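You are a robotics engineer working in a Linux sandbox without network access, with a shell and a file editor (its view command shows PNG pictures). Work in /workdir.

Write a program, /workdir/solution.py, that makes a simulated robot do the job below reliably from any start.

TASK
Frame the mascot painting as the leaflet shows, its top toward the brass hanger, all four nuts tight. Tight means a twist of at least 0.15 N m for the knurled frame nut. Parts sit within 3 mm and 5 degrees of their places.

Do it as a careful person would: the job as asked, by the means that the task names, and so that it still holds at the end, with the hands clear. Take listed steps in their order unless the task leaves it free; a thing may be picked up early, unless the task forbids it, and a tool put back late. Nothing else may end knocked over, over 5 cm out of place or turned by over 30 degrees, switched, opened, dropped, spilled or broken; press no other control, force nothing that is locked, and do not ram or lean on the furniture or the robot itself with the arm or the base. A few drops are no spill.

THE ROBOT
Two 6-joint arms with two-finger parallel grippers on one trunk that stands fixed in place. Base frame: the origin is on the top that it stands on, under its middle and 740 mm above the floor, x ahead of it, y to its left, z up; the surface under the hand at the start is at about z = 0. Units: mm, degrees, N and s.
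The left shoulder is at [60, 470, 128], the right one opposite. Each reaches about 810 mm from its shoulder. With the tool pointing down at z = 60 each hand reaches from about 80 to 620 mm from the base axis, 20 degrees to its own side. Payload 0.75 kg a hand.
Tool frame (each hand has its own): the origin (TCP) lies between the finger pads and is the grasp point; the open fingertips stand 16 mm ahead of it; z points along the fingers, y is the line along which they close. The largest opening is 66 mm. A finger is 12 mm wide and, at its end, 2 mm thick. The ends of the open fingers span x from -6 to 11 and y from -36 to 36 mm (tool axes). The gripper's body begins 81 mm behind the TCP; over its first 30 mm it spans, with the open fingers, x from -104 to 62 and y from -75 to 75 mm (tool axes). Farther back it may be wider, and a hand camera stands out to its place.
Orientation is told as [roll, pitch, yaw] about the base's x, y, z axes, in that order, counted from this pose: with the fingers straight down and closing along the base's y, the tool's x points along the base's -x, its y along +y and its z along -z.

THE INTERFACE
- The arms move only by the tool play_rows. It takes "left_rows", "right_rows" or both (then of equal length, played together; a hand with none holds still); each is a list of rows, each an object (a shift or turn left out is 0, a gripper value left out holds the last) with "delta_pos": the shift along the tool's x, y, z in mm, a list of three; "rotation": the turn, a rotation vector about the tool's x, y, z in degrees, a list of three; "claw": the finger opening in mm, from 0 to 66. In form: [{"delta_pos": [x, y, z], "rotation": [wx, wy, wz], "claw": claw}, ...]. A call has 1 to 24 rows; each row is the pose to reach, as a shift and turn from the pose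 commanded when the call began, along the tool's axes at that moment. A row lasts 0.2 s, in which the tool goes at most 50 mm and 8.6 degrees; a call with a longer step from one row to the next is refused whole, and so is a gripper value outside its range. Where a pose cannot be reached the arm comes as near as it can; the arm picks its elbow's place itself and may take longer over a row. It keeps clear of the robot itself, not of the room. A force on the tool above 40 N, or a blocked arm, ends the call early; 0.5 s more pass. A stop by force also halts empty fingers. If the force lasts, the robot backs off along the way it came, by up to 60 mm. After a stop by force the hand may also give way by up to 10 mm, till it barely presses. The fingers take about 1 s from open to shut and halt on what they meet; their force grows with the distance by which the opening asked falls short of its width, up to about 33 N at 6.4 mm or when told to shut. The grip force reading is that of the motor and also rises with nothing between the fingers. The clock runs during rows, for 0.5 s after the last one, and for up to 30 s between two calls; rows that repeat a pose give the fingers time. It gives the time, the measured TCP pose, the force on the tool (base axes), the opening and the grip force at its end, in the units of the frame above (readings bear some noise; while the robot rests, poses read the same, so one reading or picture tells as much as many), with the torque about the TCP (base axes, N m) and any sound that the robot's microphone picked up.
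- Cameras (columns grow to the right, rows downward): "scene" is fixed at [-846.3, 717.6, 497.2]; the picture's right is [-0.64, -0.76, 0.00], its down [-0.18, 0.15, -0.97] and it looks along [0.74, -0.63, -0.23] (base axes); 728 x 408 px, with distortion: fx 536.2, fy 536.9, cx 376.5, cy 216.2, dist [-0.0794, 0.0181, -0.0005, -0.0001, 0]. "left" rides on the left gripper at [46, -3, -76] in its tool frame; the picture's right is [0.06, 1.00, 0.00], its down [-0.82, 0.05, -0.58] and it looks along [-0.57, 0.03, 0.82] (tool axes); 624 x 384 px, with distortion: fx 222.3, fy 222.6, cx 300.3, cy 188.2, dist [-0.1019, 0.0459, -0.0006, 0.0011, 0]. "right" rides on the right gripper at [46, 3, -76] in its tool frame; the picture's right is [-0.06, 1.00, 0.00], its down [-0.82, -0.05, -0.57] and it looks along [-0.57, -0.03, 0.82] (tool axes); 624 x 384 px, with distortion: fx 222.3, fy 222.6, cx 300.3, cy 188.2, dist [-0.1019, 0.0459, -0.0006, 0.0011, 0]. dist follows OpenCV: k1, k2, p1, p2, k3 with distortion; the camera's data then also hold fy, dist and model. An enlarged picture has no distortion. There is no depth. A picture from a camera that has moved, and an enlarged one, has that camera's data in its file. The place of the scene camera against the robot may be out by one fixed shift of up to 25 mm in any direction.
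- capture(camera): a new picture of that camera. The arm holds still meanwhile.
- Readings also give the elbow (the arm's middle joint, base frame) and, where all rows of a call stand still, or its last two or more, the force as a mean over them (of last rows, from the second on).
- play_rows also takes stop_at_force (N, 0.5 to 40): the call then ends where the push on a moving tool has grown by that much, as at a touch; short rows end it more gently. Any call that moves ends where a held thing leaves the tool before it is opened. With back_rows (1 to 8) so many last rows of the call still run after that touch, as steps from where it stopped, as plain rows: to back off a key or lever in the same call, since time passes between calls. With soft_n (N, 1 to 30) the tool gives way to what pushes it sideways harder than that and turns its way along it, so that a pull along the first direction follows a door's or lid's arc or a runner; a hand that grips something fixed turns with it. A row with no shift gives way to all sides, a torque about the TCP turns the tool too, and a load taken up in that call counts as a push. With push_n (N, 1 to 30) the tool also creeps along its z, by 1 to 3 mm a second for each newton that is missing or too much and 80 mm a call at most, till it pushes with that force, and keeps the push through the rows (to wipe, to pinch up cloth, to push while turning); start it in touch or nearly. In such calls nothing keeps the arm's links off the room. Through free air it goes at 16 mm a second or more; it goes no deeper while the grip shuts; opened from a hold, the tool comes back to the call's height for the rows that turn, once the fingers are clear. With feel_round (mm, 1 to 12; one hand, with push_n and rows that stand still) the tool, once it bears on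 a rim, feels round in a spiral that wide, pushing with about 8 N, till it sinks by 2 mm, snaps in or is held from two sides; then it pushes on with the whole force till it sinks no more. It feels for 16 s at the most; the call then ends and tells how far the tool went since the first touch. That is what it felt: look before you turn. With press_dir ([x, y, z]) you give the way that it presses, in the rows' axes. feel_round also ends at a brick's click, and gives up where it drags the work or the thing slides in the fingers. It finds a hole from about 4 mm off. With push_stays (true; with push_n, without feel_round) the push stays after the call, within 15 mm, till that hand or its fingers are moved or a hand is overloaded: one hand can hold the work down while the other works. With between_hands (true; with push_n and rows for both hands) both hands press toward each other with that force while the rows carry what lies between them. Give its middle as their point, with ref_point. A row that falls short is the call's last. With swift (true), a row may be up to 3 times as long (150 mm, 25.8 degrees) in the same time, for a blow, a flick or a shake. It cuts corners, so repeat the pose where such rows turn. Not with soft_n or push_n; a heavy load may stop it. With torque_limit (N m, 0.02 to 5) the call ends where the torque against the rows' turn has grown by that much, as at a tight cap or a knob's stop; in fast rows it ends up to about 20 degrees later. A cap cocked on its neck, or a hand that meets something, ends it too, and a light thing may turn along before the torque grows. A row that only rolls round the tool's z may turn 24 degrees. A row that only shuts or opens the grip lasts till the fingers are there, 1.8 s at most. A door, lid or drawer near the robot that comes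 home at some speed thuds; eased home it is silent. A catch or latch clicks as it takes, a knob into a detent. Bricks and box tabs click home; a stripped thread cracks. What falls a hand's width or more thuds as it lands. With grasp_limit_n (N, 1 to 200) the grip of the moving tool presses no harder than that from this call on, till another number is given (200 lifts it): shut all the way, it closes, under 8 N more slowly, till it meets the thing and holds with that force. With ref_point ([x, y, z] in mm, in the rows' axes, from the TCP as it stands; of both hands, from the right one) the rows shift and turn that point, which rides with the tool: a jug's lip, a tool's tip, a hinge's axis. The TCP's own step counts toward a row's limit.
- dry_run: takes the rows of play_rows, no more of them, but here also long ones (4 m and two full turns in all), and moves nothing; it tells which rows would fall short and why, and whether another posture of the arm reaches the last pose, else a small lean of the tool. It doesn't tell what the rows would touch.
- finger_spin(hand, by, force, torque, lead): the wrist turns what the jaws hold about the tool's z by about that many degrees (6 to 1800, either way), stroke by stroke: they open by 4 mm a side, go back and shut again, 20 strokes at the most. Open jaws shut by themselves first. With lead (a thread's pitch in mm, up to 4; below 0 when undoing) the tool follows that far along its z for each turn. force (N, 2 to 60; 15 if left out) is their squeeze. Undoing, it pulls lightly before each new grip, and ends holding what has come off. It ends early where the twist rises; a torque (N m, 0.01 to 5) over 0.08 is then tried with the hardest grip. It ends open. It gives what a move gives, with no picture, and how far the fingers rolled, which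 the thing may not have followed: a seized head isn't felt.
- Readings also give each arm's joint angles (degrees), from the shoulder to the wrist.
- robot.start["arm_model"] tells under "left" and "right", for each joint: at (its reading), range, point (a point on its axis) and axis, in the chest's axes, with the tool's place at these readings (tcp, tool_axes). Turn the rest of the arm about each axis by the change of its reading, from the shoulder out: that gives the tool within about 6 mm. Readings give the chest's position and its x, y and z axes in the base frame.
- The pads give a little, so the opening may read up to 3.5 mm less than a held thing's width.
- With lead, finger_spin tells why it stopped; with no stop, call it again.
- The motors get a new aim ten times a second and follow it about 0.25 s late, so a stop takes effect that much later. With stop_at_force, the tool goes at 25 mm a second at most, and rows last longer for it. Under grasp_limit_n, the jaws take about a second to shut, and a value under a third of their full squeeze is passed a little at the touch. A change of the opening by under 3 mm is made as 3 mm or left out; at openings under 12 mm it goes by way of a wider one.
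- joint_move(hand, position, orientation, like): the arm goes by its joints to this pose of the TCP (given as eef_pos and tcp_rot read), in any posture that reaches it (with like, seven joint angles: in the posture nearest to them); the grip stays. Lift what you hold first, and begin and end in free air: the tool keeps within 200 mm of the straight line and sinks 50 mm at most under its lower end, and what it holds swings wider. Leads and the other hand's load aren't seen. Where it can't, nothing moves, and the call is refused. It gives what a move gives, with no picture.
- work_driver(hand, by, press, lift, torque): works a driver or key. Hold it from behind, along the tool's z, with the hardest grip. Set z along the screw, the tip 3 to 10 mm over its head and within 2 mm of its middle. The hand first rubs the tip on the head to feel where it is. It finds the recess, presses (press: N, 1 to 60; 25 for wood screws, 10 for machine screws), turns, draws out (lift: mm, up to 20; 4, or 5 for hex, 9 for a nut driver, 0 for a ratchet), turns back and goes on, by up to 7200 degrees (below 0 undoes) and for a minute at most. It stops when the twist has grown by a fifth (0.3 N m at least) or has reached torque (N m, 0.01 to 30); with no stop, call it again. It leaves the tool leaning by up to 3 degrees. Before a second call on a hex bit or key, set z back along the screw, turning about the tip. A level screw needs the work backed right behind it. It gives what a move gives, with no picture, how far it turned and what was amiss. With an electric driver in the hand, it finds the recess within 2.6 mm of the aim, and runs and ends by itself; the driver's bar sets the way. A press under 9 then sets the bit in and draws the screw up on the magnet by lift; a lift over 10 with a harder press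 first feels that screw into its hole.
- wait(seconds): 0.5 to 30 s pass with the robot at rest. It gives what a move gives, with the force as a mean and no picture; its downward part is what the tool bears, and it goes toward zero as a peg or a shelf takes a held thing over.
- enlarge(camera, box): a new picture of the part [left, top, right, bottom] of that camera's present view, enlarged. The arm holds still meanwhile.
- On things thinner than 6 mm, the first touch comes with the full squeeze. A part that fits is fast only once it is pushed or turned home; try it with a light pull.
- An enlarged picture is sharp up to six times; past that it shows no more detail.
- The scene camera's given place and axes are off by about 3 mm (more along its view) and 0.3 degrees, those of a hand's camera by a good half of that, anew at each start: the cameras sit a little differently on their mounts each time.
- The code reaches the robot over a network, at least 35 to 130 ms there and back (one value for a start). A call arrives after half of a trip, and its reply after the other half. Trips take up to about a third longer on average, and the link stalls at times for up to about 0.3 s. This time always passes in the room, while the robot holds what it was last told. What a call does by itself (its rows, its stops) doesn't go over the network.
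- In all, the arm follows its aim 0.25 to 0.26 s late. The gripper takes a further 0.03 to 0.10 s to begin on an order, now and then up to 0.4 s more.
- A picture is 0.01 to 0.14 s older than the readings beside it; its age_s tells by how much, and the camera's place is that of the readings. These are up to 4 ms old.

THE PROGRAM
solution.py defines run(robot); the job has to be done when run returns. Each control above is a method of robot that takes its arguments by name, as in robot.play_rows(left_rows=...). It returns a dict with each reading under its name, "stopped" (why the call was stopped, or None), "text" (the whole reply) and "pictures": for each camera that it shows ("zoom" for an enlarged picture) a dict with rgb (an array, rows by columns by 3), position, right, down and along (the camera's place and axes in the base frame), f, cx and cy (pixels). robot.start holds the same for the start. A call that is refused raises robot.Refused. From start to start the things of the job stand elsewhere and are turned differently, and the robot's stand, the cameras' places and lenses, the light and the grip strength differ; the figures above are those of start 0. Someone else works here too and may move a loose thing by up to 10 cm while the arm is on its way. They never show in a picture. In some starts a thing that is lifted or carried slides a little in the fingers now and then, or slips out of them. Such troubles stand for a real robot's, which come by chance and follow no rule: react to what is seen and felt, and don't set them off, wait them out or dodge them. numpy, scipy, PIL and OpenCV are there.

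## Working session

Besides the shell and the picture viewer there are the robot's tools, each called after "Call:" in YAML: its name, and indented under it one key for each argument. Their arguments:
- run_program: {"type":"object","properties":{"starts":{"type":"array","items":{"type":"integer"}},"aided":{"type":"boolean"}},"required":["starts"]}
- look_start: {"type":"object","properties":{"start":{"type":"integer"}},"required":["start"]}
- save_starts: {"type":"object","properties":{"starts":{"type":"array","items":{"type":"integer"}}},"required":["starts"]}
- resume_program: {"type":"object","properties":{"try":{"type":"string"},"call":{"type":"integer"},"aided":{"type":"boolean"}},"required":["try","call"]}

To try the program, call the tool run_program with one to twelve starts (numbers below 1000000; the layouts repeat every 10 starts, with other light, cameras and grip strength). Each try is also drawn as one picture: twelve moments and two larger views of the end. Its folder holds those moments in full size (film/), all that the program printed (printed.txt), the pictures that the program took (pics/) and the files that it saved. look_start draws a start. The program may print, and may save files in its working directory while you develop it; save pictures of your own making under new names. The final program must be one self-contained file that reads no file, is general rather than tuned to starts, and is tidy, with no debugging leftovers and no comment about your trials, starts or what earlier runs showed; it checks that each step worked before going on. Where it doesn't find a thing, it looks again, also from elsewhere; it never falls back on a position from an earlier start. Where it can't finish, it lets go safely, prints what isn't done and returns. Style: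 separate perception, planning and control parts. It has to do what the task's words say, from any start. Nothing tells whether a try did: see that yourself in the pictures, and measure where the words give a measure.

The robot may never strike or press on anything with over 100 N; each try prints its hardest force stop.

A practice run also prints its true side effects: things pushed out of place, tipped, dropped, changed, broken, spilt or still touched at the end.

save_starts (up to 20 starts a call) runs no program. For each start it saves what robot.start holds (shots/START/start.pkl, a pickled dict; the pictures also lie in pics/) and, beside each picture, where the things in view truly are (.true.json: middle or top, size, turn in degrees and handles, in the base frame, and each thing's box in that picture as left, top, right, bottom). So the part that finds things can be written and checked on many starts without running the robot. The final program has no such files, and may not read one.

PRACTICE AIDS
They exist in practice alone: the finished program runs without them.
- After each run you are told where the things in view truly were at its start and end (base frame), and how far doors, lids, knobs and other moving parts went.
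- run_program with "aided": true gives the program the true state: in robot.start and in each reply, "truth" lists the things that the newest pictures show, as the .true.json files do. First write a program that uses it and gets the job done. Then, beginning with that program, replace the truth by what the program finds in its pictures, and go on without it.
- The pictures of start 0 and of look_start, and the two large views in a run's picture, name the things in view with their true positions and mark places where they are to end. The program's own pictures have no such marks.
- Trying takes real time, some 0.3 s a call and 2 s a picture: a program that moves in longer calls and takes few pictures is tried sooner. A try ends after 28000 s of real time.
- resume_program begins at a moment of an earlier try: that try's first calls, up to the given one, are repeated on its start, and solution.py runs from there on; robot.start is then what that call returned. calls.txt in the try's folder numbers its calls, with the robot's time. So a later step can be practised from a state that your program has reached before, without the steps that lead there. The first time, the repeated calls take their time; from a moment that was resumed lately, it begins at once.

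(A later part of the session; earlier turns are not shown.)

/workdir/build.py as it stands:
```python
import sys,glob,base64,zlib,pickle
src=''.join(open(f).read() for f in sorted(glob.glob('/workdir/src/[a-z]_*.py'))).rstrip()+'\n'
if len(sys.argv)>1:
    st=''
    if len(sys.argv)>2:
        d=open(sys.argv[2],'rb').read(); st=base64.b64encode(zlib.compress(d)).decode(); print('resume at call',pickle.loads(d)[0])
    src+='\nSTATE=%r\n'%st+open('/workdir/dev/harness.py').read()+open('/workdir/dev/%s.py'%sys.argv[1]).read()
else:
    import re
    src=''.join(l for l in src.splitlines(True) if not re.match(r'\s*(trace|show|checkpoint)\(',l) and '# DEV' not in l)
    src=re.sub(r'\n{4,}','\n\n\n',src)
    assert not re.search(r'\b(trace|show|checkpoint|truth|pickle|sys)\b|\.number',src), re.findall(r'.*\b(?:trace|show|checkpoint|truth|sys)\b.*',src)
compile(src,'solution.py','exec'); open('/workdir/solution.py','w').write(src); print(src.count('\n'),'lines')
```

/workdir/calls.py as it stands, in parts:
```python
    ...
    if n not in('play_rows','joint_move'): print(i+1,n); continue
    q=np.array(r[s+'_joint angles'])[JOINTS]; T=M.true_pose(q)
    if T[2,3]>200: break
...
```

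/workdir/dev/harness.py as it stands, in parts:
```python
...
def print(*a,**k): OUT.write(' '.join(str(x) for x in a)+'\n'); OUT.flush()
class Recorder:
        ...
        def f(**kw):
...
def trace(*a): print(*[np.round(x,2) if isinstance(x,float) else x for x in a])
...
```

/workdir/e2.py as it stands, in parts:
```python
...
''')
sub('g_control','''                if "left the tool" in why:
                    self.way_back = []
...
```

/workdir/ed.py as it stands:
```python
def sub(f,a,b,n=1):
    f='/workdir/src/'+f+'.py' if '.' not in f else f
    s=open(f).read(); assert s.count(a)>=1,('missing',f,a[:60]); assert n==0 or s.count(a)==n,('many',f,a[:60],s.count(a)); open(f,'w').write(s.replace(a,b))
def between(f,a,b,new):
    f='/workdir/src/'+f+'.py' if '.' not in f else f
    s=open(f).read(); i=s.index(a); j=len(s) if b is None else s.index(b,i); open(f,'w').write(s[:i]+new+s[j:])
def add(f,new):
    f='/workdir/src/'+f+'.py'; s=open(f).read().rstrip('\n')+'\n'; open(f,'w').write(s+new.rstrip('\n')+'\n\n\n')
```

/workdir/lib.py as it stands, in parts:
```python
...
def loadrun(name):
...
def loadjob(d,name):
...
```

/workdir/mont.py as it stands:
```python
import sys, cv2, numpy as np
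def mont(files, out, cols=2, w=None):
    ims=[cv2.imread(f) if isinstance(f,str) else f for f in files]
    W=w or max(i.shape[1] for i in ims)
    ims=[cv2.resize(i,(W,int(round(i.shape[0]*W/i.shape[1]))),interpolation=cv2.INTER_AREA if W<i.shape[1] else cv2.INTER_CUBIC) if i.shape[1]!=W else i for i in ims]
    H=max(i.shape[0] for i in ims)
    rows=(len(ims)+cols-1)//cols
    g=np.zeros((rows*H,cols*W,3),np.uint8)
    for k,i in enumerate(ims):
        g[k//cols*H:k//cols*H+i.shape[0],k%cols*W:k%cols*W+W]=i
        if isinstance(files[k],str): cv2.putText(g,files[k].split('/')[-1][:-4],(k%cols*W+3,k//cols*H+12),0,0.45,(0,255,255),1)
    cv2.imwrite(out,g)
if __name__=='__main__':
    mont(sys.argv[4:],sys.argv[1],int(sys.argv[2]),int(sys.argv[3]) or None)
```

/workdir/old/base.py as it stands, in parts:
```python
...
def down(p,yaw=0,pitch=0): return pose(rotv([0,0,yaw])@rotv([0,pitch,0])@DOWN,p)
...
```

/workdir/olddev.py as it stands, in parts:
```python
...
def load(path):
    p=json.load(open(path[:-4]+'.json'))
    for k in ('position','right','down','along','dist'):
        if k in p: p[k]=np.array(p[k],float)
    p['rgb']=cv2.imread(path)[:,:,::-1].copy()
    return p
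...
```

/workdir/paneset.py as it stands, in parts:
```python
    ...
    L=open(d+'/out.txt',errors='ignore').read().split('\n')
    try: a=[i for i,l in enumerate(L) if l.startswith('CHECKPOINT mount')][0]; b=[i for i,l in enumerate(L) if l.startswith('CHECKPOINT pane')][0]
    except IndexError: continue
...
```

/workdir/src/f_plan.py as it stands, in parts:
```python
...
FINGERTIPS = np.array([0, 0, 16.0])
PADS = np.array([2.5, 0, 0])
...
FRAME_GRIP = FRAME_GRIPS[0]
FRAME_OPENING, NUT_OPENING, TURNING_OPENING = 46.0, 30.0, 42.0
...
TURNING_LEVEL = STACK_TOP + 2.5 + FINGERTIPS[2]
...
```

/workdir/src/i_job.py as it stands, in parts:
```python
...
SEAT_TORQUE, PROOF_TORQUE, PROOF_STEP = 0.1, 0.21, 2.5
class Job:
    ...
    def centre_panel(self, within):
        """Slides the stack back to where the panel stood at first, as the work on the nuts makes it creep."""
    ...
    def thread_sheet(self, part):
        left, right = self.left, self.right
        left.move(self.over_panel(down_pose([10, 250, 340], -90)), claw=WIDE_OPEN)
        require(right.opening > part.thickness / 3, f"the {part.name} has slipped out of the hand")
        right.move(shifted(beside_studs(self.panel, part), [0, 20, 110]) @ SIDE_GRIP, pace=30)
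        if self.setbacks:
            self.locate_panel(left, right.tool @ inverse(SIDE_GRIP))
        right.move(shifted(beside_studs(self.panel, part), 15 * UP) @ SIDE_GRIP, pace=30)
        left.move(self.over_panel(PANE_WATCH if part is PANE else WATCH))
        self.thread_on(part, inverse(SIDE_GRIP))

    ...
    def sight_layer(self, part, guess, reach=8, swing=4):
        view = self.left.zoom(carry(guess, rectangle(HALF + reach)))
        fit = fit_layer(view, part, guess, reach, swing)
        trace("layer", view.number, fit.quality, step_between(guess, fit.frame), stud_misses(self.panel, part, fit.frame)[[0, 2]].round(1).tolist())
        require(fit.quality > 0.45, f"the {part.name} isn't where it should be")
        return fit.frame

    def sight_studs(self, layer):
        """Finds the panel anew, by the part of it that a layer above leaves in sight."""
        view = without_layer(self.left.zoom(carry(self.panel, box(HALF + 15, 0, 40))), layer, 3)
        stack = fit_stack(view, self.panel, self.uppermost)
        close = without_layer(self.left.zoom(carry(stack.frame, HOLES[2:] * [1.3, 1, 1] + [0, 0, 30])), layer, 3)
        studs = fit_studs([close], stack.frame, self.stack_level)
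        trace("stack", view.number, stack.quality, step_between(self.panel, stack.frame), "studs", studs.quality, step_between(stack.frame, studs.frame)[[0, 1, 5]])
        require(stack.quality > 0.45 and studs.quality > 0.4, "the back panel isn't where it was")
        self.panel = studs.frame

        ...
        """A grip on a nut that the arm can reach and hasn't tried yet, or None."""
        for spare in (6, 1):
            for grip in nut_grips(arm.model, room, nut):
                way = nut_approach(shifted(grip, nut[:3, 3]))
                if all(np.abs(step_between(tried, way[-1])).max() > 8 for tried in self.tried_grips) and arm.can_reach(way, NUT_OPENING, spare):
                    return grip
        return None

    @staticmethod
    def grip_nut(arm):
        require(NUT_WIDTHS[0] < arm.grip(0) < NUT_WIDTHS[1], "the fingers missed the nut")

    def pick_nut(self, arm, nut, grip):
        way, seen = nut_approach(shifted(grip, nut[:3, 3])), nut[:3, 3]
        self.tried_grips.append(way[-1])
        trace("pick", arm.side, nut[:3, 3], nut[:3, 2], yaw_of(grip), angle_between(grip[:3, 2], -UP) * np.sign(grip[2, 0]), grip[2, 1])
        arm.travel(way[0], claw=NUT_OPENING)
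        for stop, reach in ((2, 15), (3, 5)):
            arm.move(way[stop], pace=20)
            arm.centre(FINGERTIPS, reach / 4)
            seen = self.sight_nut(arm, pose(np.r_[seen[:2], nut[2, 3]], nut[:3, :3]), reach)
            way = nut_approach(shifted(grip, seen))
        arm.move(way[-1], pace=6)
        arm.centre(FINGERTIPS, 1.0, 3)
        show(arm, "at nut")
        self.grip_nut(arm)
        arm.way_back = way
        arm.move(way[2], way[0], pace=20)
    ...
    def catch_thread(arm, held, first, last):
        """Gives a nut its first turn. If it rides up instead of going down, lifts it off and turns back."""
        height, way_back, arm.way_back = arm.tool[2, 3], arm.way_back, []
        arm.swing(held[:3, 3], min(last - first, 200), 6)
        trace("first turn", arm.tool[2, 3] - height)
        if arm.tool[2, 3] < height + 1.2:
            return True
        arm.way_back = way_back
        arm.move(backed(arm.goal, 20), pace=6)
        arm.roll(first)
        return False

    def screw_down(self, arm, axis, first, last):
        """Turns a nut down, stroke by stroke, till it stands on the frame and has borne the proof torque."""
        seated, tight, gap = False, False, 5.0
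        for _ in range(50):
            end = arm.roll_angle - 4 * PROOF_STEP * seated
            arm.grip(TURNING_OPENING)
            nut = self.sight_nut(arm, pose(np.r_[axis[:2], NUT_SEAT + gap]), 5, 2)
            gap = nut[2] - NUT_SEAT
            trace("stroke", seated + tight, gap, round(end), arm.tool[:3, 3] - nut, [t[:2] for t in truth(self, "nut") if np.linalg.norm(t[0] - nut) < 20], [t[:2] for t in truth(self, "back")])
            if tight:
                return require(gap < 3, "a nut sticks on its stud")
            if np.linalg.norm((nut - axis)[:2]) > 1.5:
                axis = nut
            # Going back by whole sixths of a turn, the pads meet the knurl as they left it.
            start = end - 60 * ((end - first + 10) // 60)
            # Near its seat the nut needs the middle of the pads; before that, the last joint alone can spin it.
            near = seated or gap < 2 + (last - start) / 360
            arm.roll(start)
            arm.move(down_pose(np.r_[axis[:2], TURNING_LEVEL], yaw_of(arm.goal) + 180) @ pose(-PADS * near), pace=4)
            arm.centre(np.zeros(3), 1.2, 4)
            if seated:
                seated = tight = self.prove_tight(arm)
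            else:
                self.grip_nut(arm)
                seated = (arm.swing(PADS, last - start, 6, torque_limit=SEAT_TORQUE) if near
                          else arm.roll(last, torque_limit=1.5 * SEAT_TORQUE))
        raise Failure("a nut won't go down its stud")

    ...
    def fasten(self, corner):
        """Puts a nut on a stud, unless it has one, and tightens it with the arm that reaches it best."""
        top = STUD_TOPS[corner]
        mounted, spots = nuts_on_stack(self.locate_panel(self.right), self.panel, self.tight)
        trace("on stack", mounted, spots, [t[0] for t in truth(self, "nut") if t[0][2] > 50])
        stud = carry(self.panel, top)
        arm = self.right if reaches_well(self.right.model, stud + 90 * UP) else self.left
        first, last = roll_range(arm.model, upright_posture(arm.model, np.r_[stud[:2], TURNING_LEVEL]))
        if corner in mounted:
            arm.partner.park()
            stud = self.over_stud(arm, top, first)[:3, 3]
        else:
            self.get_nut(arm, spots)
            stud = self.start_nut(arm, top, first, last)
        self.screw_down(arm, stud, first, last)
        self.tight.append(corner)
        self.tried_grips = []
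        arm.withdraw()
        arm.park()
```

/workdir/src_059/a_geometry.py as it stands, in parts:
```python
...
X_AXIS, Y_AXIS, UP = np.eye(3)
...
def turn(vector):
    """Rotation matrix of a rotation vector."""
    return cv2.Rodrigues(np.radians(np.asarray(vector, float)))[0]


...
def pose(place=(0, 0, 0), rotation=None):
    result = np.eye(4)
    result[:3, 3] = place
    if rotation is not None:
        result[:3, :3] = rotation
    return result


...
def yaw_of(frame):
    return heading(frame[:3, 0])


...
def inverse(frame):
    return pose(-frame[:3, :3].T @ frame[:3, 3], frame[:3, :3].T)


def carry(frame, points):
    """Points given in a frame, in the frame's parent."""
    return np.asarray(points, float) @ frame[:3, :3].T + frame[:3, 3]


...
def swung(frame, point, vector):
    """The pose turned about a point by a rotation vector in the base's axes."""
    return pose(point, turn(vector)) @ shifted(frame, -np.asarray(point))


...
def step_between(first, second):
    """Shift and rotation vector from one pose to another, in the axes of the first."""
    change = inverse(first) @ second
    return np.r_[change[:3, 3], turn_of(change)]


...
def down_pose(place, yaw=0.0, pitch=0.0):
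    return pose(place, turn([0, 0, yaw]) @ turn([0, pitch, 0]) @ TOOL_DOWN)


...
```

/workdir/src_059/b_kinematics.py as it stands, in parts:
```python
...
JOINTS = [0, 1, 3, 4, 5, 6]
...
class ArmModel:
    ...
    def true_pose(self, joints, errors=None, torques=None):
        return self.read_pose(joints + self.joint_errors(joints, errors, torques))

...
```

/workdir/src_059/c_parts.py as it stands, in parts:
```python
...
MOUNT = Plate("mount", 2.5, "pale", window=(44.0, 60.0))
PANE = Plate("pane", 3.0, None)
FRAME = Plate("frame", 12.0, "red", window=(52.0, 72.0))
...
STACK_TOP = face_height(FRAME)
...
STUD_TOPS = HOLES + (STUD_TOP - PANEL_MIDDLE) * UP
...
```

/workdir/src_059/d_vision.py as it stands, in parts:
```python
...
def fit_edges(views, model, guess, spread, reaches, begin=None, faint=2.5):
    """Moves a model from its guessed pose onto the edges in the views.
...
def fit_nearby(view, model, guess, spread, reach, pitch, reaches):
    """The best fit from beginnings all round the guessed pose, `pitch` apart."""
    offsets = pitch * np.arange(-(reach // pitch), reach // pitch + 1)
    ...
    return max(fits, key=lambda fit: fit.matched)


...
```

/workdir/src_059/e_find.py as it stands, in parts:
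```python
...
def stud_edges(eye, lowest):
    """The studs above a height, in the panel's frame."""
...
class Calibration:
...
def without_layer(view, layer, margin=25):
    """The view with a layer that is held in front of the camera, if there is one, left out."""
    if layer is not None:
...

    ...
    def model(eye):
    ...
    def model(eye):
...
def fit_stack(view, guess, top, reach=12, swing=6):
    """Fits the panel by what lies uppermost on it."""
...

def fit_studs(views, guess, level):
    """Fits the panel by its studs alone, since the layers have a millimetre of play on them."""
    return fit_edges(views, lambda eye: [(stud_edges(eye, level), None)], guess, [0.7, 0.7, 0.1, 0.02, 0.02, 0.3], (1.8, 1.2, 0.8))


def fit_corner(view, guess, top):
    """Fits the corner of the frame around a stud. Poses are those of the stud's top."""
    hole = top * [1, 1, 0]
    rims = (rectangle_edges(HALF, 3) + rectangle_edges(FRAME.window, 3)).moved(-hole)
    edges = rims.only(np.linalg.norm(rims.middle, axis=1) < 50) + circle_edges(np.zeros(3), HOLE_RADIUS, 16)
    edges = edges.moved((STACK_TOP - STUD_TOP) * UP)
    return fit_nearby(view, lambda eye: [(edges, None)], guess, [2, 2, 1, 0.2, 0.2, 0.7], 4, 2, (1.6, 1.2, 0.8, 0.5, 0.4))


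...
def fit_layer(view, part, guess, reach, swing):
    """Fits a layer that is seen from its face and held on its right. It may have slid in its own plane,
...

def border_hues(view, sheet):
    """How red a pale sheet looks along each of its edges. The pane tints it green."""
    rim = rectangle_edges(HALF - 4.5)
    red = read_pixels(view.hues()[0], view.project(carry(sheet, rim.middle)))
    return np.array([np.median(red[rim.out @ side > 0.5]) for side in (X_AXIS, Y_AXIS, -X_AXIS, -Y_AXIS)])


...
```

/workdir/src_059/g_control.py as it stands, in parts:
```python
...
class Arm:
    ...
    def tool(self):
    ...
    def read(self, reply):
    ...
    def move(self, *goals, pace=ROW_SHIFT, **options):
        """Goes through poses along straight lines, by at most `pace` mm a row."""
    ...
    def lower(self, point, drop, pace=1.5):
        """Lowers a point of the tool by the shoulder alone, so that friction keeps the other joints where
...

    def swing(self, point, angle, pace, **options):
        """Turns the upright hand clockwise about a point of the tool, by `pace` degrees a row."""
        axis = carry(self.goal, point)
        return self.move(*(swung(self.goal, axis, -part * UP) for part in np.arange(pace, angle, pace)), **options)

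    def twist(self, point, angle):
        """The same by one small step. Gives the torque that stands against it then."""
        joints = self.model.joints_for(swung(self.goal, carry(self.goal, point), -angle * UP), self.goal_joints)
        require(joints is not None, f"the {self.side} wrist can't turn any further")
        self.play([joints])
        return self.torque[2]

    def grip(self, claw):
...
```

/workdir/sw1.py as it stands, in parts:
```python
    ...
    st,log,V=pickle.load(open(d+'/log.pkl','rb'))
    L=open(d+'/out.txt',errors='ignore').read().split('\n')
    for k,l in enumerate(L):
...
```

View /workdir/t.png

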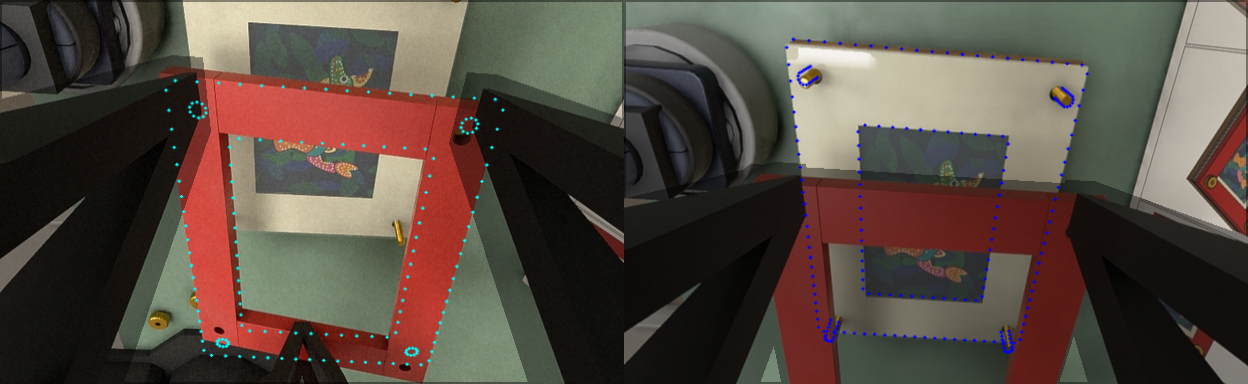

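```bash
cd /workdir && python3 - <<'E'
import pickle,numpy as np,glob
st,log,V=pickle.load(open('/workdir/runs/059_start159/log.pkl','rb'))
for i in range(V[71]['call'],V[74]['call']):
    n,kw,r=log[i]
    if n=='play_rows' and 'right_rows' in kw: print(i+1,len(kw['right_rows']),r['right_eef_pos'],r['right_tcp_rot'],r['right_grip_width'],[(t['centre'],t['yaw'],t['tilt'],t['foot_top_z']) for t in r['truth'] if 'red' in t['name'] or 'back' in t['name']])
o=[]
for d in sorted(glob.glob('runs/05[089]_*')):
    st,log,V=pickle.load(open(d+'/log.pkl','rb'))
    o.append(max([t['tilt'] for n,kw,r in log if isinstance(r,dict) for t in r.get('truth') or [] if 'red' in t['name']]))
print(o)
E
```

```text
240 7 [211.9, -361.4, 18.8] [1.0, 1.1, 3.7] 46.0 [([200.0, -278.0, 6.0], -80.0, 0, [0.0, 12.0]), ([175.0, -51.0, 61.0], -90.0, 0, [40.0, 81.0])]
241 1 [211.7, -361.4, 18.9] [1.0, 1.2, 3.7] 27.2 [([200.0, -278.0, 6.0], -80.0, 0, [0.0, 12.0]), ([175.0, -51.0, 61.0], -90.0, 0, [40.0, 81.0])]
246 6 [213.1, -360.6, 40.5] [1.3, 0.4, 3.9] 27.2 [([202.0, -277.0, 28.0], -80.0, 1, [20.0, 35.0]), ([175.0, -51.0, 61.0], -90.0, 0, [40.0, 81.0])]
247 19 [157.3, -185.3, 146.1] [-2.2, 1.7, -5.0] 27.2 [([163.0, -100.0, 128.0], -89.0, 11, [101.0, 155.0]), ([175.0, -51.0, 61.0], -90.0, 0, [40.0, 81.0])]
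[2, 3, 0, 2, 3, 3, 3, 3, 2, 3, 2, 4, 2, 2, 2, 2, 2, 2, 2, 2, 3, 2, 3, 2, 3, 2, 3, 3, 2, 2, 2, 2, 21, 3, 2, 14]
```

```bash
cd /workdir && cat > e1.py <<'E'
from ed import *
sub('e_find','''def border_hues(''','''def find_layer(view, part, guess, reach, swing):
    """The same, but an opaque layer that fits badly is also tried with its top or its bottom hanging down."""
    fits = []
    for roll in (0, 6, -6, 12, -12):
        fits.append(fit_layer(view, part, guess @ pose(rotation=turn(roll * Y_AXIS)), reach, swing))
        if part is PANE or fits[-1].quality > 0.7:
            break
    return max(fits, key=lambda fit: fit.quality)


def border_hues(''')
sub('i_job','fit = fit_layer(view, part, guess, reach, swing)','fit = find_layer(view, part, guess, reach, swing)')
between('e_find','def fit_studs(','def fit_corner','''def fit_studs(view, guess, level):
    """Fits the panel by its studs alone, since the layers have a millimetre of play on them."""
    return fit_nearby(view, lambda eye: [(stud_edges(eye, level), None)], guess, [0.7, 0.7, 0.1, 0.02, 0.02, 0.3], 3, 1.5, (1.8, 1.2, 0.8))


''')
sub('i_job','fit_studs([close], stack','fit_studs(close, stack')
between('g_control','    def swing(self','    def twist','''    def swing(self, point, angle, **options):
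        """Turns the upright hand clockwise about a point of the tool."""
        axis, parts = carry(self.goal, point), np.linspace(0, angle, 2 + int(abs(angle) / 6))[1:]
        return self.move(*(swung(self.goal, axis, -part * UP) for part in parts), **options)

    def swing_to_stop(self, point, angle, torque):
        """The same, but only till that torque stands against it. The robot counts the torque from the start
        of each call, so the wrist eases off between calls."""
        while angle > 20:
            if self.swing(point, min(angle, 120), torque_limit=torque):
                return True
            self.swing(point, -15)
            angle -= 105
        return False

''')
sub('i_job','min(last - first, 200), 6)','min(last - first, 200))')
sub('i_job','''                seated = (arm.swing(PADS, last - start, 6, torque_limit=SEAT_TORQUE) if near
                          else arm.roll(last, torque_limit=1.5 * SEAT_TORQUE))''','''                seated = arm.swing_to_stop(PADS, last - start, SEAT_TORQUE) if near else arm.roll(last, torque_limit=1.5 * SEAT_TORQUE)''')
sub('i_job','''    def screw_down(self''','''    @staticmethod
    def feel_for_frame(arm, axis):
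        """Touches the frame with the open fingertips beside a nut. Gives the tool's height at which they stay just off it."""
        arm.grip(TURNING_OPENING)
        arm.move(down_pose(np.r_[axis[:2], TURNING_LEVEL + 5], yaw_of(arm.goal) + 180), pace=6)
        arm.lower(FINGERTIPS, 12)
        level = np.clip(arm.tool[2, 3] + 3, TURNING_LEVEL - 1, TURNING_LEVEL + 4)
        trace("frame felt", arm.side, arm.tool[2, 3] - STACK_TOP - 16, arm.force)
        arm.lower(FINGERTIPS, -12, pace=3)
        return level

    def screw_down(self''')
sub('i_job','''        seated, tight, gap = False, False, 5.0
''','''        level = self.feel_for_frame(arm, axis)
        seated, tight, gap = False, False, 5.0
''')
sub('i_job','down_pose(np.r_[axis[:2], TURNING_LEVEL], yaw_of(arm.goal) + 180) @','down_pose(np.r_[axis[:2], level], yaw_of(arm.goal) + 180) @')
sub('i_job','''        top = STUD_TOPS[corner]
''','''        if self.setbacks:
            self.centre_panel(20)
        top = STUD_TOPS[corner]
''')
E
python3 e1.py; cat > t3.py <<'E'
exec(open('lib.py').read())
def toolat(job,log,call,s='right'):
    for n,kw,r in log[:call][::-1]:
        if n=='play_rows': return getattr(job,s).model.true_pose(np.array(r[s+'_joint angles'])[JOINTS])
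st,log,V=loadrun('059_start159'); job=loadjob(V.dir,'pane')
for n in (74,82,90):
    g=toolat(job,log,V.meta[n]['call'])@inverse(FRAME_GRIP); v=V[n]; t=time.time(); f=find_layer(v,FRAME,g,30,16); print(f.quality,step_between(g,f.frame),time.time()-t)
for d in sorted(glob.glob('runs/059_*')):
    st,log,V=loadrun(d[5:]); job=loadjob(V.dir,'pane'); T=open(d+'/out.txt').read()
    L=[l for l in T[T.index('CHECKPOINT pane'):].split('\n') if l.startswith('stack')]
    if not L: continue
    n=int(L[0].split()[1]); g=toolat(job,log,V.meta[n]['call'])@inverse(FRAME_GRIP)
    s=fit_stack(without_layer(V[n],g,3),job.panel,MOUNT); c=without_layer(V[n+1],g,3)
    a=fit_edges([c], lambda eye: [(stud_edges(eye, 60.5), None)], s.frame, [0.7, 0.7, 0.1, 0.02, 0.02, 0.3], (1.8, 1.2, 0.8)); b=fit_studs(c,s.frame,60.5)
    print(d[-3:],np.array([s.quality,s.frame[2,3],job.panel[2,3],a.quality,b.quality]),step_between(a.frame,b.frame)[[0,1,5]])
E
python3 t3.py
```

```text
0.9344262295081968 [  4.14  -1.24  -0.21  -0.48 -11.14   0.09] 9.241020917892456
0.9508196721311475 [  3.58  -0.65   0.55  -0.36 -10.99   0.1 ] 9.120025634765625
0.9262295081967213 [ 3.24 -0.64  0.57 -0.42 -9.7  -0.01] 5.517683744430542
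146 [ 0.73 48.96 48.6   0.84  0.88] [-0.03  0.01  0.  ]
147 [ 0.59 47.9  48.34  0.75  0.78] [ 1.1  -0.66 -0.05]
149 [ 0.48 48.86 48.86  0.69  0.81] [-1.4  -1.09 -0.1 ]
150 [ 0.63 47.08 47.75  0.91  0.91] [-0.   -0.02 -0.01]
151 [ 0.62 47.04 48.09  0.81  0.81] [0. 0. 0.]
152 [ 0.54 48.04 48.91  0.66  0.78] [ 1.45 -1.02  0.55]
153 [ 0.67 45.95 48.11  0.91  0.91] [-0.   -0.02  0.  ]
154 [ 0.76 46.87 46.48  1.    1.  ] [0. 0. 0.]
155 [ 0.65 48.9  49.8   0.91  0.94] [ 0.   -0.01 -0.  ]
156 [ 0.59 47.75 48.65  0.72  0.72] [-0.06  0.03 -0.03]
158 [ 0.62 47.44 48.19  0.34  0.97] [ 0.08 -2.17 -0.  ]
```

```bash
cd /workdir && cat > e1.py <<'E'
from ed import *
between('e_find','    return fit_nearby(view, lambda eye: [(stud_edges(eye, level), None)]','def fit_corner','''    def studs(eye):
        return [(stud_edges(eye, level), None)]

    for reach in (0, 3):
        fit = fit_nearby(view, studs, guess, [0.7, 0.7, 0.1, 0.02, 0.02, 0.3], reach, 1.5, (1.8, 1.2, 0.8))
        if fit.quality > 0.6:
            break
    return fit


''')
E
python3 e1.py; python3 build.py && python3 lint.py; python3 build.py xb runs/059_start155/ck_tight1.pkl
```

```text
2309 lines
undefined set()
long lines [(1801, 144), (2088, 144)]
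resume at call 559
2416 lines
```

Call:
resume_program:
  try: "059_start155"
  call: 559
  aided: true

```text
start 155: the program ran to its end; ended at 1847 s after 667 calls; force stops 0; side effects: none; picture: runs/060_start155/film.png
truly, at the start (base frame, mm): mascot painting middle [230.0, 214.0, 86.0], turned 17.0 degrees; cream window mount middle [202.0, 306.0, 86.0], turned 17.0 degrees; clear acrylic pane middle [216.0, 260.0, 86.0], turned 17.0 degrees; red picture frame middle [214.0, -181.0, 6.0], turned -77.0 degrees; knurled frame nut middle [74.0, -52.0, 7.0], turned -125.0 degrees; knurled frame nut middle [-31.0, -121.0, 7.0], turned -102.0 degrees; knurled frame nut middle [19.0, -174.0, 7.0], turned -125.0 degrees; knurled frame nut middle [45.0, -287.0, 7.0], turned -55.0 degrees; slotted sheet stand middle [217.0, 258.0, 13.0], turned -73.0 degrees; leaflet middle [475.0, 42.0, 133.0], turned -96.0 degrees; frame back panel middle [174.0, 50.0, 61.0], turned -90.0 degrees
truly, at the end (base frame, mm): mascot painting middle [161.0, 48.0, 53.0], turned -91.0 degrees; cream window mount middle [161.0, 48.0, 56.0], turned -91.0 degrees; clear acrylic pane middle [161.0, 50.0, 59.0], turned -90.0 degrees; red picture frame middle [161.0, 50.0, 66.0], turned -90.0 degrees; knurled frame nut middle [94.0, -37.0, 79.0], turned -5.0 degrees; knurled frame nut middle [226.0, -37.0, 79.0], turned 105.0 degrees; knurled frame nut middle [95.0, 135.0, 79.0], turned 36.0 degrees; knurled frame nut middle [227.0, 135.0, 79.0], turned 142.0 degrees; frame back panel middle [175.0, 49.0, 61.0], turned -90.0 degrees; slotted sheet stand middle [216.0, 261.0, 13.0], turned -74.0 degrees; leaflet middle [475.0, 42.0, 133.0], turned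 -96.0 degrees
```

```bash
cd /workdir && grep -a "^frame felt\|^stroke\|proof\|PROOF\|RETRY" runs/060_start155/out.txt | tr -s ' ' | sed 's/\.0\b//g; s/\[(\[[0-9, -]*\], [-0-9]*)\] \[(/[(/' | cut -c1-100 | head -30
```

```text
RETRY fasten the nut isn't where it should be
frame felt left 2.72 [-2.9 5.7 10.8]
stroke 0 4.97 40 [ 1.15 0.54 11.27] [([173, 50, 61], -89)]
stroke 0 4.42 159 [ 1.94 -0.84 9.83] [([172, 50, 61], -89)]
stroke 0 3.79 159 [ 2.32 -1.6 9.87] [([171, 50, 61], -88)]
stroke 0 2.68 159 [ 1.26 -0.53 11.6 ] [([171, 51, 61], -88)]
stroke 0 2.26 145 [-1.07 1.86 11.88] [([170, 51, 61], -88)]
stroke 0 1.52 145 [ 0.11 0.65 12.55] [([168, 52, 61], -87)]
stroke 0 0.55 145 [-1.06 1.46 13.29] [([167, 52, 61], -86)]
stroke 1 -0.2 19 [ 0.07 0.68 14.13] [([167, 52, 61], -87)]
proof 0.08 [0.19 0.19 0.22 0.24]
stroke 2 0.31 -152 [ 0.29 0.77 15.22] [([167, 52, 61], -87)]
frame felt right 0.47 [-1.9 -2.4 3.5]
stroke 0 6.04 40 [ 0.76 -0.78 9.81] [([181, 46, 61], -91)]
stroke 0 5.22 159 [-0.16 0.54 6.14] [([181, 45, 61], -91)]
stroke 0 4.97 159 [-0.31 1.33 6.46] [([181, 45, 61], -92)]
stroke 0 4.01 159 [0.26 2.87 7.43] [([180, 43, 61], -92)]
stroke 1 3.24 122 [-3.29 -0.18 6.85] [([181, 43, 61], -92)]
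NO PROOF 0.05 [ 0.06 -0.02 0.02 0.04 -0.02 0. 0.03 0.05]
stroke 0 3.06 -88 [-1.65 2.56 8.49] [([181, 42, 61], -92)]
stroke 0 1.95 159 [-0.31 -0.17 10.57] [([181, 41, 61], -93)]
stroke 0 2.01 145 [ 0.18 -1.69 11.36] [([181, 40, 61], -93)]
stroke 1 0.76 15 [ 0.77 0.08 12.16] [([182, 41, 61], -93)]
proof 0.06 [0.17 0.16 0.24 0.25]
stroke 2 1.2 -155 [-3.32 -0.55 12.38] [([182, 40, 61], -93)]
frame felt left 3.43 [-1.1 2.4 13. ]
stroke 0 5.59 40 [-0.07 0.16 11.8 ] [([173, 50, 61], -91)]
stroke 0 4.73 160 [ 2.12 -2.47 10. ] [([173, 50, 61], -91)]
stroke 0 4.35 159 [ 0.84 -0.11 11.3 ] [([172, 51, 61], -90)]
stroke 0 3.34 159 [ 0.84 -0.01 12. ] [([172, 51, 61], -91)]
```

```bash
cd /workdir && sed -i 's/arm.lower(FINGERTIPS, 12)/arm.lower(FINGERTIPS, 11)/; s/arm.lower(FINGERTIPS, -12, pace=3)/arm.lower(FINGERTIPS, -11, pace=3)/' src/i_job.py && python3 build.py xa && cp -r src src_061
```

```text
2417 lines
```

Call:
run_program:
  starts: [157,160,161,162,163,164,165,166,167,168,169,171]
  aided: true

```text
start 157: the program ran to its end; ended at 1561 s after 925 calls; force stops 0; side effects: none; picture: runs/061_start157/film.png
truly, at the start (base frame, mm): mascot painting middle [160.0, 207.0, 86.0], turned 31.0 degrees; cream window mount middle [111.0, 290.0, 86.0], turned 31.0 degrees; clear acrylic pane middle [135.0, 248.0, 86.0], turned 31.0 degrees; red picture frame middle [206.0, -265.0, 6.0], turned -93.0 degrees; knurled frame nut middle [34.0, -114.0, 7.0], turned -63.0 degrees; knurled frame nut middle [80.0, -226.0, 7.0], turned -93.0 degrees; knurled frame nut middle [87.0, -294.0, 7.0], turned -60.0 degrees; knurled frame nut middle [-8.0, -341.0, 7.0], turned -111.0 degrees; leaflet middle [435.0, -65.0, 133.0], turned -84.0 degrees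; frame back panel middle [174.0, -50.0, 61.0], turned -90.0 degrees; slotted sheet stand middle [136.0, 247.0, 13.0], turned -59.0 degrees
truly, at the end (base frame, mm): mascot painting middle [159.0, -52.0, 53.0], turned -90.0 degrees; cream window mount middle [159.0, -52.0, 56.0], turned -90.0 degrees; clear acrylic pane middle [159.0, -52.0, 59.0], turned -90.0 degrees; red picture frame middle [159.0, -50.0, 66.0], turned -90.0 degrees; knurled frame nut middle [225.0, 35.0, 79.0], turned 161.0 degrees; knurled frame nut middle [226.0, -137.0, 79.0], turned 134.0 degrees; knurled frame nut middle [93.0, 35.0, 79.0], turned 87.0 degrees; knurled frame nut middle [94.0, -137.0, 79.0], turned -68.0 degrees; slotted sheet stand middle [134.0, 250.0, 13.0], turned -59.0 degrees; frame back panel middle [173.0, -51.0, 61.0], turned -90.0 degrees; leaflet middle [435.0, -65.0, 133.0], turned -84.0 degrees

start 160: the program ran to its end; ended at 1824 s after 1075 calls; force stops 0; side effects: none; picture: runs/061_start160/film.png
truly, at the start (base frame, mm): mascot painting middle [204.0, 187.0, 86.0], turned -6.0 degrees; cream window mount middle [214.0, 283.0, 86.0], turned -6.0 degrees; clear acrylic pane middle [209.0, 235.0, 86.0], turned -6.0 degrees; red picture frame middle [196.0, -274.0, 6.0], turned -99.0 degrees; knurled frame nut middle [46.0, -143.0, 7.0], turned -97.0 degrees; knurled frame nut middle [39.0, -243.0, 7.0], turned -65.0 degrees; knurled frame nut middle [43.0, -319.0, 7.0], turned -82.0 degrees; knurled frame nut middle [-24.0, -274.0, 7.0], turned -81.0 degrees; leaflet middle [424.0, -130.0, 133.0], turned -85.0 degrees; frame back panel middle [174.0, -50.0, 61.0], turned -90.0 degrees; slotted sheet stand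 middle [209.0, 233.0, 13.0], turned -96.0 degrees
truly, at the end (base frame, mm): mascot painting middle [159.0, -50.0, 53.0], turned -90.0 degrees; cream window mount middle [159.0, -50.0, 56.0], turned -90.0 degrees; clear acrylic pane middle [160.0, -50.0, 59.0], turned -90.0 degrees; red picture frame middle [160.0, -49.0, 66.0], turned -90.0 degrees; knurled frame nut middle [226.0, -135.0, 79.0], turned 100.0 degrees; knurled frame nut middle [93.0, 36.0, 79.0], turned 3.0 degrees; knurled frame nut middle [225.0, 37.0, 79.0], turned 130.0 degrees; knurled frame nut middle [94.0, -136.0, 79.0], turned 151.0 degrees; slotted sheet stand middle [209.0, 235.0, 13.0], turned -96.0 degrees; frame back panel middle [173.0, -49.0, 61.0], turned -90.0 degrees; leaflet middle [424.0, -130.0, 133.0], turned -85.0 degrees

start 161: the program ran to its end; ended at 463 s after 290 calls; force stops 0; side effects: none; picture: runs/061_start161/film.png
truly, at the start (base frame, mm): mascot painting middle [158.0, 199.0, 86.0], turned 6.0 degrees; cream window mount middle [148.0, 294.0, 86.0], turned 6.0 degrees; clear acrylic pane middle [153.0, 246.0, 86.0], turned 6.0 degrees; red picture frame middle [226.0, -225.0, 6.0], turned -84.0 degrees; knurled frame nut middle [82.0, -130.0, 7.0], turned -73.0 degrees; knurled frame nut middle [-6.0, -217.0, 7.0], turned -60.0 degrees; knurled frame nut middle [17.0, -325.0, 7.0], turned -55.0 degrees; frame back panel middle [174.0, 50.0, 61.0], turned -90.0 degrees; leaflet middle [466.0, -65.0, 133.0], turned -81.0 degrees; slotted sheet stand middle [153.0, 245.0, 13.0], turned -84.0 degrees
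truly, at the end (base frame, mm): mascot painting middle [159.0, 49.0, 54.0], turned -90.0 degrees; cream window mount middle [159.0, 49.0, 56.0], turned -90.0 degrees; clear acrylic pane middle [159.0, 49.0, 59.0], turned -90.0 degrees; red picture frame middle [158.0, 56.0, 87.0], turned -90.0 degrees; knurled frame nut middle [50.0, -55.0, 7.0], turned -91.0 degrees; knurled frame nut middle [82.0, -130.0, 7.0], turned -73.0 degrees; knurled frame nut middle [-6.0, -217.0, 7.0], turned -60.0 degrees; knurled frame nut middle [17.0, -325.0, 7.0], turned -55.0 degrees; slotted sheet stand middle [153.0, 246.0, 13.0], turned -84.0 degrees; frame back panel middle [174.0, 50.0, 61.0], turned -90.0 degrees

start 162: the program ran to its end; ended at 1500 s after 860 calls; force stops 0; side effects: none; picture: runs/061_start162/film.png
truly, at the start (base frame, mm): mascot painting middle [177.0, 158.0, 86.0], turned 13.0 degrees; cream window mount middle [155.0, 252.0, 86.0], turned 13.0 degrees; clear acrylic pane middle [166.0, 205.0, 86.0], turned 13.0 degrees; red picture frame middle [195.0, -246.0, 6.0], turned -82.0 degrees; knurled frame nut middle [-4.0, -157.0, 7.0], turned -123.0 degrees; knurled frame nut middle [62.0, -271.0, 7.0], turned -107.0 degrees; knurled frame nut middle [-3.0, -218.0, 7.0], turned -82.0 degrees; knurled frame nut middle [74.0, -351.0, 7.0], turned -85.0 degrees; leaflet middle [468.0, -86.0, 133.0], turned -101.0 degrees; frame back panel middle [174.0, -50.0, 61.0], turned -90.0 degrees; slotted sheet stand middle [166.0, 203.0, 13.0], turned -77.0 degrees
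truly, at the end (base frame, mm): mascot painting middle [160.0, -50.0, 53.0], turned -90.0 degrees; cream window mount middle [160.0, -50.0, 56.0], turned -90.0 degrees; clear acrylic pane middle [160.0, -50.0, 59.0], turned -90.0 degrees; red picture frame middle [161.0, -50.0, 66.0], turned -90.0 degrees; knurled frame nut middle [227.0, -136.0, 79.0], turned 106.0 degrees; knurled frame nut middle [95.0, -135.0, 79.0], turned 122.0 degrees; knurled frame nut middle [227.0, 36.0, 79.0], turned 151.0 degrees; knurled frame nut middle [95.0, 37.0, 79.0], turned -108.0 degrees; slotted sheet stand middle [165.0, 208.0, 13.0], turned -77.0 degrees; frame back panel middle [175.0, -50.0, 61.0], turned -90.0 degrees

start 163: the program ran to its end; ended at 1575 s after 1050 calls; force stops 0; side effects: none; picture: runs/061_start163/film.png
truly, at the start (base frame, mm): mascot painting middle [212.0, 262.0, 86.0], turned 25.0 degrees; cream window mount middle [171.0, 349.0, 86.0], turned 25.0 degrees; clear acrylic pane middle [191.0, 306.0, 86.0], turned 25.0 degrees; red picture frame middle [189.0, -243.0, 6.0], turned -87.0 degrees; knurled frame nut middle [71.0, -100.0, 7.0], turned -61.0 degrees; knurled frame nut middle [40.0, -156.0, 7.0], turned -55.0 degrees; knurled frame nut middle [7.0, -242.0, 7.0], turned -106.0 degrees; knurled frame nut middle [63.0, -269.0, 7.0], turned -107.0 degrees; frame back panel middle [174.0, 50.0, 61.0], turned -90.0 degrees; leaflet middle [480.0, 4.0, 133.0], turned -83.0 degrees; slotted sheet stand middle [192.0, 304.0, 13.0], turned -65.0 degrees
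truly, at the end (base frame, mm): mascot painting middle [154.0, 50.0, 53.0], turned -90.0 degrees; cream window mount middle [154.0, 50.0, 56.0], turned -90.0 degrees; clear acrylic pane middle [154.0, 50.0, 59.0], turned -90.0 degrees; red picture frame middle [155.0, 51.0, 66.0], turned -90.0 degrees; knurled frame nut middle [89.0, -35.0, 79.0], turned -4.0 degrees; knurled frame nut middle [221.0, -35.0, 79.0], turned 163.0 degrees; knurled frame nut middle [88.0, 137.0, 79.0], turned 39.0 degrees; knurled frame nut middle [220.0, 137.0, 79.0], turned 61.0 degrees; slotted sheet stand middle [191.0, 306.0, 13.0], turned -65.0 degrees; frame back panel middle [169.0, 51.0, 61.0], turned -90.0 degrees

start 164: the program ran to its end; ended at 1487 s after 896 calls; force stops 0; side effects: none; picture: runs/061_start164/film.png
truly, at the start (base frame, mm): mascot painting middle [177.0, 211.0, 86.0], turned -9.0 degrees; cream window mount middle [193.0, 306.0, 86.0], turned -9.0 degrees; clear acrylic pane middle [185.0, 258.0, 86.0], turned -9.0 degrees; red picture frame middle [215.0, -186.0, 6.0], turned -70.0 degrees; knurled frame nut middle [56.0, -112.0, 7.0], turned -102.0 degrees; knurled frame nut middle [76.0, -179.0, 7.0], turned -96.0 degrees; knurled frame nut middle [-2.0, -222.0, 7.0], turned -123.0 degrees; knurled frame nut middle [133.0, -340.0, 7.0], turned -87.0 degrees; leaflet middle [452.0, 186.0, 133.0], turned -76.0 degrees; frame back panel middle [174.0, 50.0, 61.0], turned -90.0 degrees; slotted sheet stand middle [185.0, 257.0, 13.0], turned -99.0 degrees
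truly, at the end (base frame, mm): mascot painting middle [160.0, 49.0, 53.0], turned -90.0 degrees; cream window mount middle [160.0, 49.0, 56.0], turned -90.0 degrees; clear acrylic pane middle [160.0, 49.0, 59.0], turned -90.0 degrees; red picture frame middle [160.0, 51.0, 66.0], turned -90.0 degrees; knurled frame nut middle [227.0, 136.0, 79.0], turned 67.0 degrees; knurled frame nut middle [227.0, -36.0, 79.0], turned 114.0 degrees; knurled frame nut middle [95.0, 136.0, 79.0], turned 40.0 degrees; knurled frame nut middle [95.0, -36.0, 79.0], turned -25.0 degrees; slotted sheet stand middle [185.0, 259.0, 13.0], turned -99.0 degrees; frame back panel middle [175.0, 50.0, 61.0], turned -90.0 degrees; leaflet middle [452.0, 186.0, 133.0], turned -76.0 degrees

start 165: the program ran to its end; ended at 1481 s after 883 calls; force stops 0; side effects: none; picture: runs/061_start165/film.png
truly, at the start (base frame, mm): mascot painting middle [230.0, 214.0, 86.0], turned 17.0 degrees; cream window mount middle [202.0, 306.0, 86.0], turned 17.0 degrees; clear acrylic pane middle [216.0, 260.0, 86.0], turned 17.0 degrees; red picture frame middle [214.0, -181.0, 6.0], turned -77.0 degrees; knurled frame nut middle [74.0, -52.0, 7.0], turned -125.0 degrees; knurled frame nut middle [-31.0, -121.0, 7.0], turned -102.0 degrees; knurled frame nut middle [19.0, -174.0, 7.0], turned -125.0 degrees; knurled frame nut middle [45.0, -287.0, 7.0], turned -55.0 degrees; slotted sheet stand middle [217.0, 258.0, 13.0], turned -73.0 degrees; leaflet middle [475.0, 42.0, 133.0], turned -96.0 degrees; frame back panel middle [174.0, 50.0, 61.0], turned -90.0 degrees
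truly, at the end (base frame, mm): mascot painting middle [158.0, 49.0, 53.0], turned -90.0 degrees; cream window mount middle [158.0, 49.0, 56.0], turned -90.0 degrees; clear acrylic pane middle [158.0, 49.0, 59.0], turned -90.0 degrees; red picture frame middle [160.0, 49.0, 66.0], turned -90.0 degrees; knurled frame nut middle [92.0, -36.0, 79.0], turned -6.0 degrees; knurled frame nut middle [93.0, 136.0, 79.0], turned 46.0 degrees; knurled frame nut middle [224.0, -37.0, 79.0], turned 102.0 degrees; knurled frame nut middle [225.0, 135.0, 79.0], turned 141.0 degrees; slotted sheet stand middle [216.0, 261.0, 13.0], turned -73.0 degrees; frame back panel middle [173.0, 49.0, 61.0], turned -90.0 degrees

start 166: the program ran to its end; ended at 1505 s after 919 calls; force stops 0; side effects: none; picture: runs/061_start166/film.png
truly, at the start (base frame, mm): mascot painting middle [107.0, 195.0, 86.0], turned -30.0 degrees; cream window mount middle [155.0, 278.0, 86.0], turned -30.0 degrees; clear acrylic pane middle [131.0, 236.0, 86.0], turned -30.0 degrees; red picture frame middle [270.0, -335.0, 6.0], turned -97.0 degrees; knurled frame nut middle [67.0, -172.0, 7.0], turned -116.0 degrees; knurled frame nut middle [130.0, -314.0, 7.0], turned -96.0 degrees; knurled frame nut middle [137.0, -374.0, 7.0], turned -61.0 degrees; leaflet middle [403.0, 65.0, 133.0], turned -86.0 degrees; frame back panel middle [174.0, -50.0, 61.0], turned -90.0 degrees; slotted sheet stand middle [130.0, 235.0, 13.0], turned -120.0 degrees
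truly, at the end (base frame, mm): mascot painting middle [160.0, -51.0, 53.0], turned -90.0 degrees; cream window mount middle [160.0, -51.0, 56.0], turned -90.0 degrees; clear acrylic pane middle [160.0, -51.0, 59.0], turned -90.0 degrees; red picture frame middle [160.0, -51.0, 66.0], turned -90.0 degrees; knurled frame nut middle [226.0, -136.0, 79.0], turned 157.0 degrees; knurled frame nut middle [94.0, -136.0, 79.0], turned 68.0 degrees; knurled frame nut middle [226.0, 36.0, 79.0], turned 64.0 degrees; knurled frame nut middle [94.0, 36.0, 79.0], turned -49.0 degrees; slotted sheet stand middle [131.0, 236.0, 13.0], turned -120.0 degrees; frame back panel middle [174.0, -50.0, 61.0], turned -90.0 degrees; leaflet middle [403.0, 65.0, 133.0], turned -86.0 degrees

start 167: the program ran to its end; ended at 1489 s after 905 calls; force stops 0; side effects: none; picture: runs/061_start167/film.png
truly, at the start (base frame, mm): mascot painting middle [160.0, 207.0, 86.0], turned 31.0 degrees; cream window mount middle [111.0, 290.0, 86.0], turned 31.0 degrees; clear acrylic pane middle [136.0, 248.0, 86.0], turned 31.0 degrees; red picture frame middle [206.0, -265.0, 6.0], turned -93.0 degrees; knurled frame nut middle [34.0, -114.0, 7.0], turned -63.0 degrees; knurled frame nut middle [80.0, -226.0, 7.0], turned -93.0 degrees; knurled frame nut middle [87.0, -295.0, 7.0], turned -60.0 degrees; knurled frame nut middle [-8.0, -341.0, 7.0], turned -111.0 degrees; leaflet middle [435.0, -65.0, 133.0], turned -84.0 degrees; frame back panel middle [174.0, -50.0, 61.0], turned -90.0 degrees; slotted sheet stand middle [136.0, 247.0, 13.0], turned -59.0 degrees
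truly, at the end (base frame, mm): mascot painting middle [159.0, -51.0, 53.0], turned -90.0 degrees; cream window mount middle [159.0, -51.0, 56.0], turned -90.0 degrees; clear acrylic pane middle [160.0, -50.0, 59.0], turned -90.0 degrees; red picture frame middle [159.0, -50.0, 66.0], turned -90.0 degrees; knurled frame nut middle [225.0, 36.0, 79.0], turned 164.0 degrees; knurled frame nut middle [94.0, -137.0, 79.0], turned 136.0 degrees; knurled frame nut middle [93.0, 35.0, 79.0], turned 104.0 degrees; knurled frame nut middle [226.0, -136.0, 79.0], turned -65.0 degrees; slotted sheet stand middle [136.0, 248.0, 13.0], turned -59.0 degrees; frame back panel middle [174.0, -50.0, 61.0], turned -90.0 degrees; leaflet middle [435.0, -65.0, 133.0], turned -84.0 degrees

start 168: the program ran to its end; ended at 1812 s after 1138 calls; force stops 0; side effects: none; picture: runs/061_start168/film.png
truly, at the start (base frame, mm): mascot painting middle [129.0, 222.0, 86.0], turned 5.0 degrees; cream window mount middle [121.0, 318.0, 86.0], turned 5.0 degrees; clear acrylic pane middle [125.0, 270.0, 86.0], turned 5.0 degrees; red picture frame middle [205.0, -176.0, 6.0], turned -87.0 degrees; knurled frame nut middle [76.0, -33.0, 7.0], turned -95.0 degrees; knurled frame nut middle [28.0, -83.0, 7.0], turned -82.0 degrees; knurled frame nut middle [13.0, -257.0, 7.0], turned -64.0 degrees; knurled frame nut middle [-7.0, -307.0, 7.0], turned -80.0 degrees; slotted sheet stand middle [125.0, 268.0, 13.0], turned -85.0 degrees
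truly, at the end (base frame, mm): mascot painting middle [159.0, 49.0, 53.0], turned -90.0 degrees; cream window mount middle [159.0, 49.0, 56.0], turned -90.0 degrees; clear acrylic pane middle [159.0, 49.0, 59.0], turned -90.0 degrees; red picture frame middle [159.0, 49.0, 66.0], turned -90.0 degrees; knurled frame nut middle [94.0, 136.0, 79.0], turned -43.0 degrees; knurled frame nut middle [94.0, -36.0, 79.0], turned 0.0 degrees; knurled frame nut middle [226.0, 137.0, 79.0], turned 125.0 degrees; knurled frame nut middle [226.0, -35.0, 79.0], turned 178.0 degrees; slotted sheet stand middle [125.0, 272.0, 13.0], turned -86.0 degrees; frame back panel middle [174.0, 51.0, 61.0], turned -90.0 degrees

start 169: the program ran to its end; ended at 1444 s after 829 calls; force stops 0; side effects: none; picture: runs/061_start169/film.png
truly, at the start (base frame, mm): mascot painting middle [189.0, 135.0, 86.0], turned -19.0 degrees; cream window mount middle [221.0, 226.0, 86.0], turned -19.0 degrees; clear acrylic pane middle [205.0, 180.0, 86.0], turned -19.0 degrees; red picture frame middle [193.0, -262.0, 6.0], turned -73.0 degrees; knurled frame nut middle [20.0, -136.0, 7.0], turned -84.0 degrees; knurled frame nut middle [-20.0, -219.0, 7.0], turned -76.0 degrees; knurled frame nut middle [-6.0, -345.0, 7.0], turned -96.0 degrees; knurled frame nut middle [45.0, -305.0, 7.0], turned -74.0 degrees; leaflet middle [494.0, -48.0, 133.0], turned -92.0 degrees; frame back panel middle [174.0, -50.0, 61.0], turned -90.0 degrees; slotted sheet stand middle [204.0, 179.0, 13.0], turned -109.0 degrees
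truly, at the end (base frame, mm): mascot painting middle [161.0, -51.0, 53.0], turned -90.0 degrees; cream window mount middle [161.0, -51.0, 56.0], turned -90.0 degrees; clear acrylic pane middle [161.0, -51.0, 59.0], turned -90.0 degrees; red picture frame middle [161.0, -49.0, 66.0], turned -90.0 degrees; knurled frame nut middle [227.0, -136.0, 79.0], turned 144.0 degrees; knurled frame nut middle [228.0, 36.0, 79.0], turned 155.0 degrees; knurled frame nut middle [95.0, -135.0, 79.0], turned 26.0 degrees; knurled frame nut middle [96.0, 37.0, 79.0], turned 129.0 degrees; slotted sheet stand middle [205.0, 181.0, 13.0], turned -109.0 degrees; frame back panel middle [175.0, -50.0, 61.0], turned -90.0 degrees

start 171: the program ran to its end; ended at 1359 s after 840 calls; force stops 0; side effects: none; picture: runs/061_start171/film.png
truly, at the start (base frame, mm): mascot painting middle [158.0, 199.0, 86.0], turned 6.0 degrees; cream window mount middle [148.0, 294.0, 86.0], turned 6.0 degrees; clear acrylic pane middle [153.0, 246.0, 86.0], turned 6.0 degrees; red picture frame middle [226.0, -225.0, 6.0], turned -84.0 degrees; knurled frame nut middle [50.0, -55.0, 7.0], turned -91.0 degrees; knurled frame nut middle [82.0, -130.0, 7.0], turned -73.0 degrees; knurled frame nut middle [-6.0, -217.0, 7.0], turned -60.0 degrees; knurled frame nut middle [17.0, -325.0, 7.0], turned -55.0 degrees; slotted sheet stand middle [153.0, 245.0, 13.0], turned -84.0 degrees
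truly, at the end (base frame, mm): mascot painting middle [159.0, 50.0, 53.0], turned -90.0 degrees; cream window mount middle [159.0, 50.0, 56.0], turned -90.0 degrees; clear acrylic pane middle [159.0, 51.0, 59.0], turned -91.0 degrees; red picture frame middle [160.0, 50.0, 66.0], turned -90.0 degrees; knurled frame nut middle [225.0, -36.0, 79.0], turned 119.0 degrees; knurled frame nut middle [93.0, -35.0, 79.0], turned 46.0 degrees; knurled frame nut middle [226.0, 136.0, 79.0], turned 123.0 degrees; knurled frame nut middle [94.0, 137.0, 79.0], turned 4.0 degrees; slotted sheet stand middle [153.0, 245.0, 13.0], turned -84.0 degrees; frame back panel middle [173.0, 51.0, 61.0], turned -90.0 degrees
```

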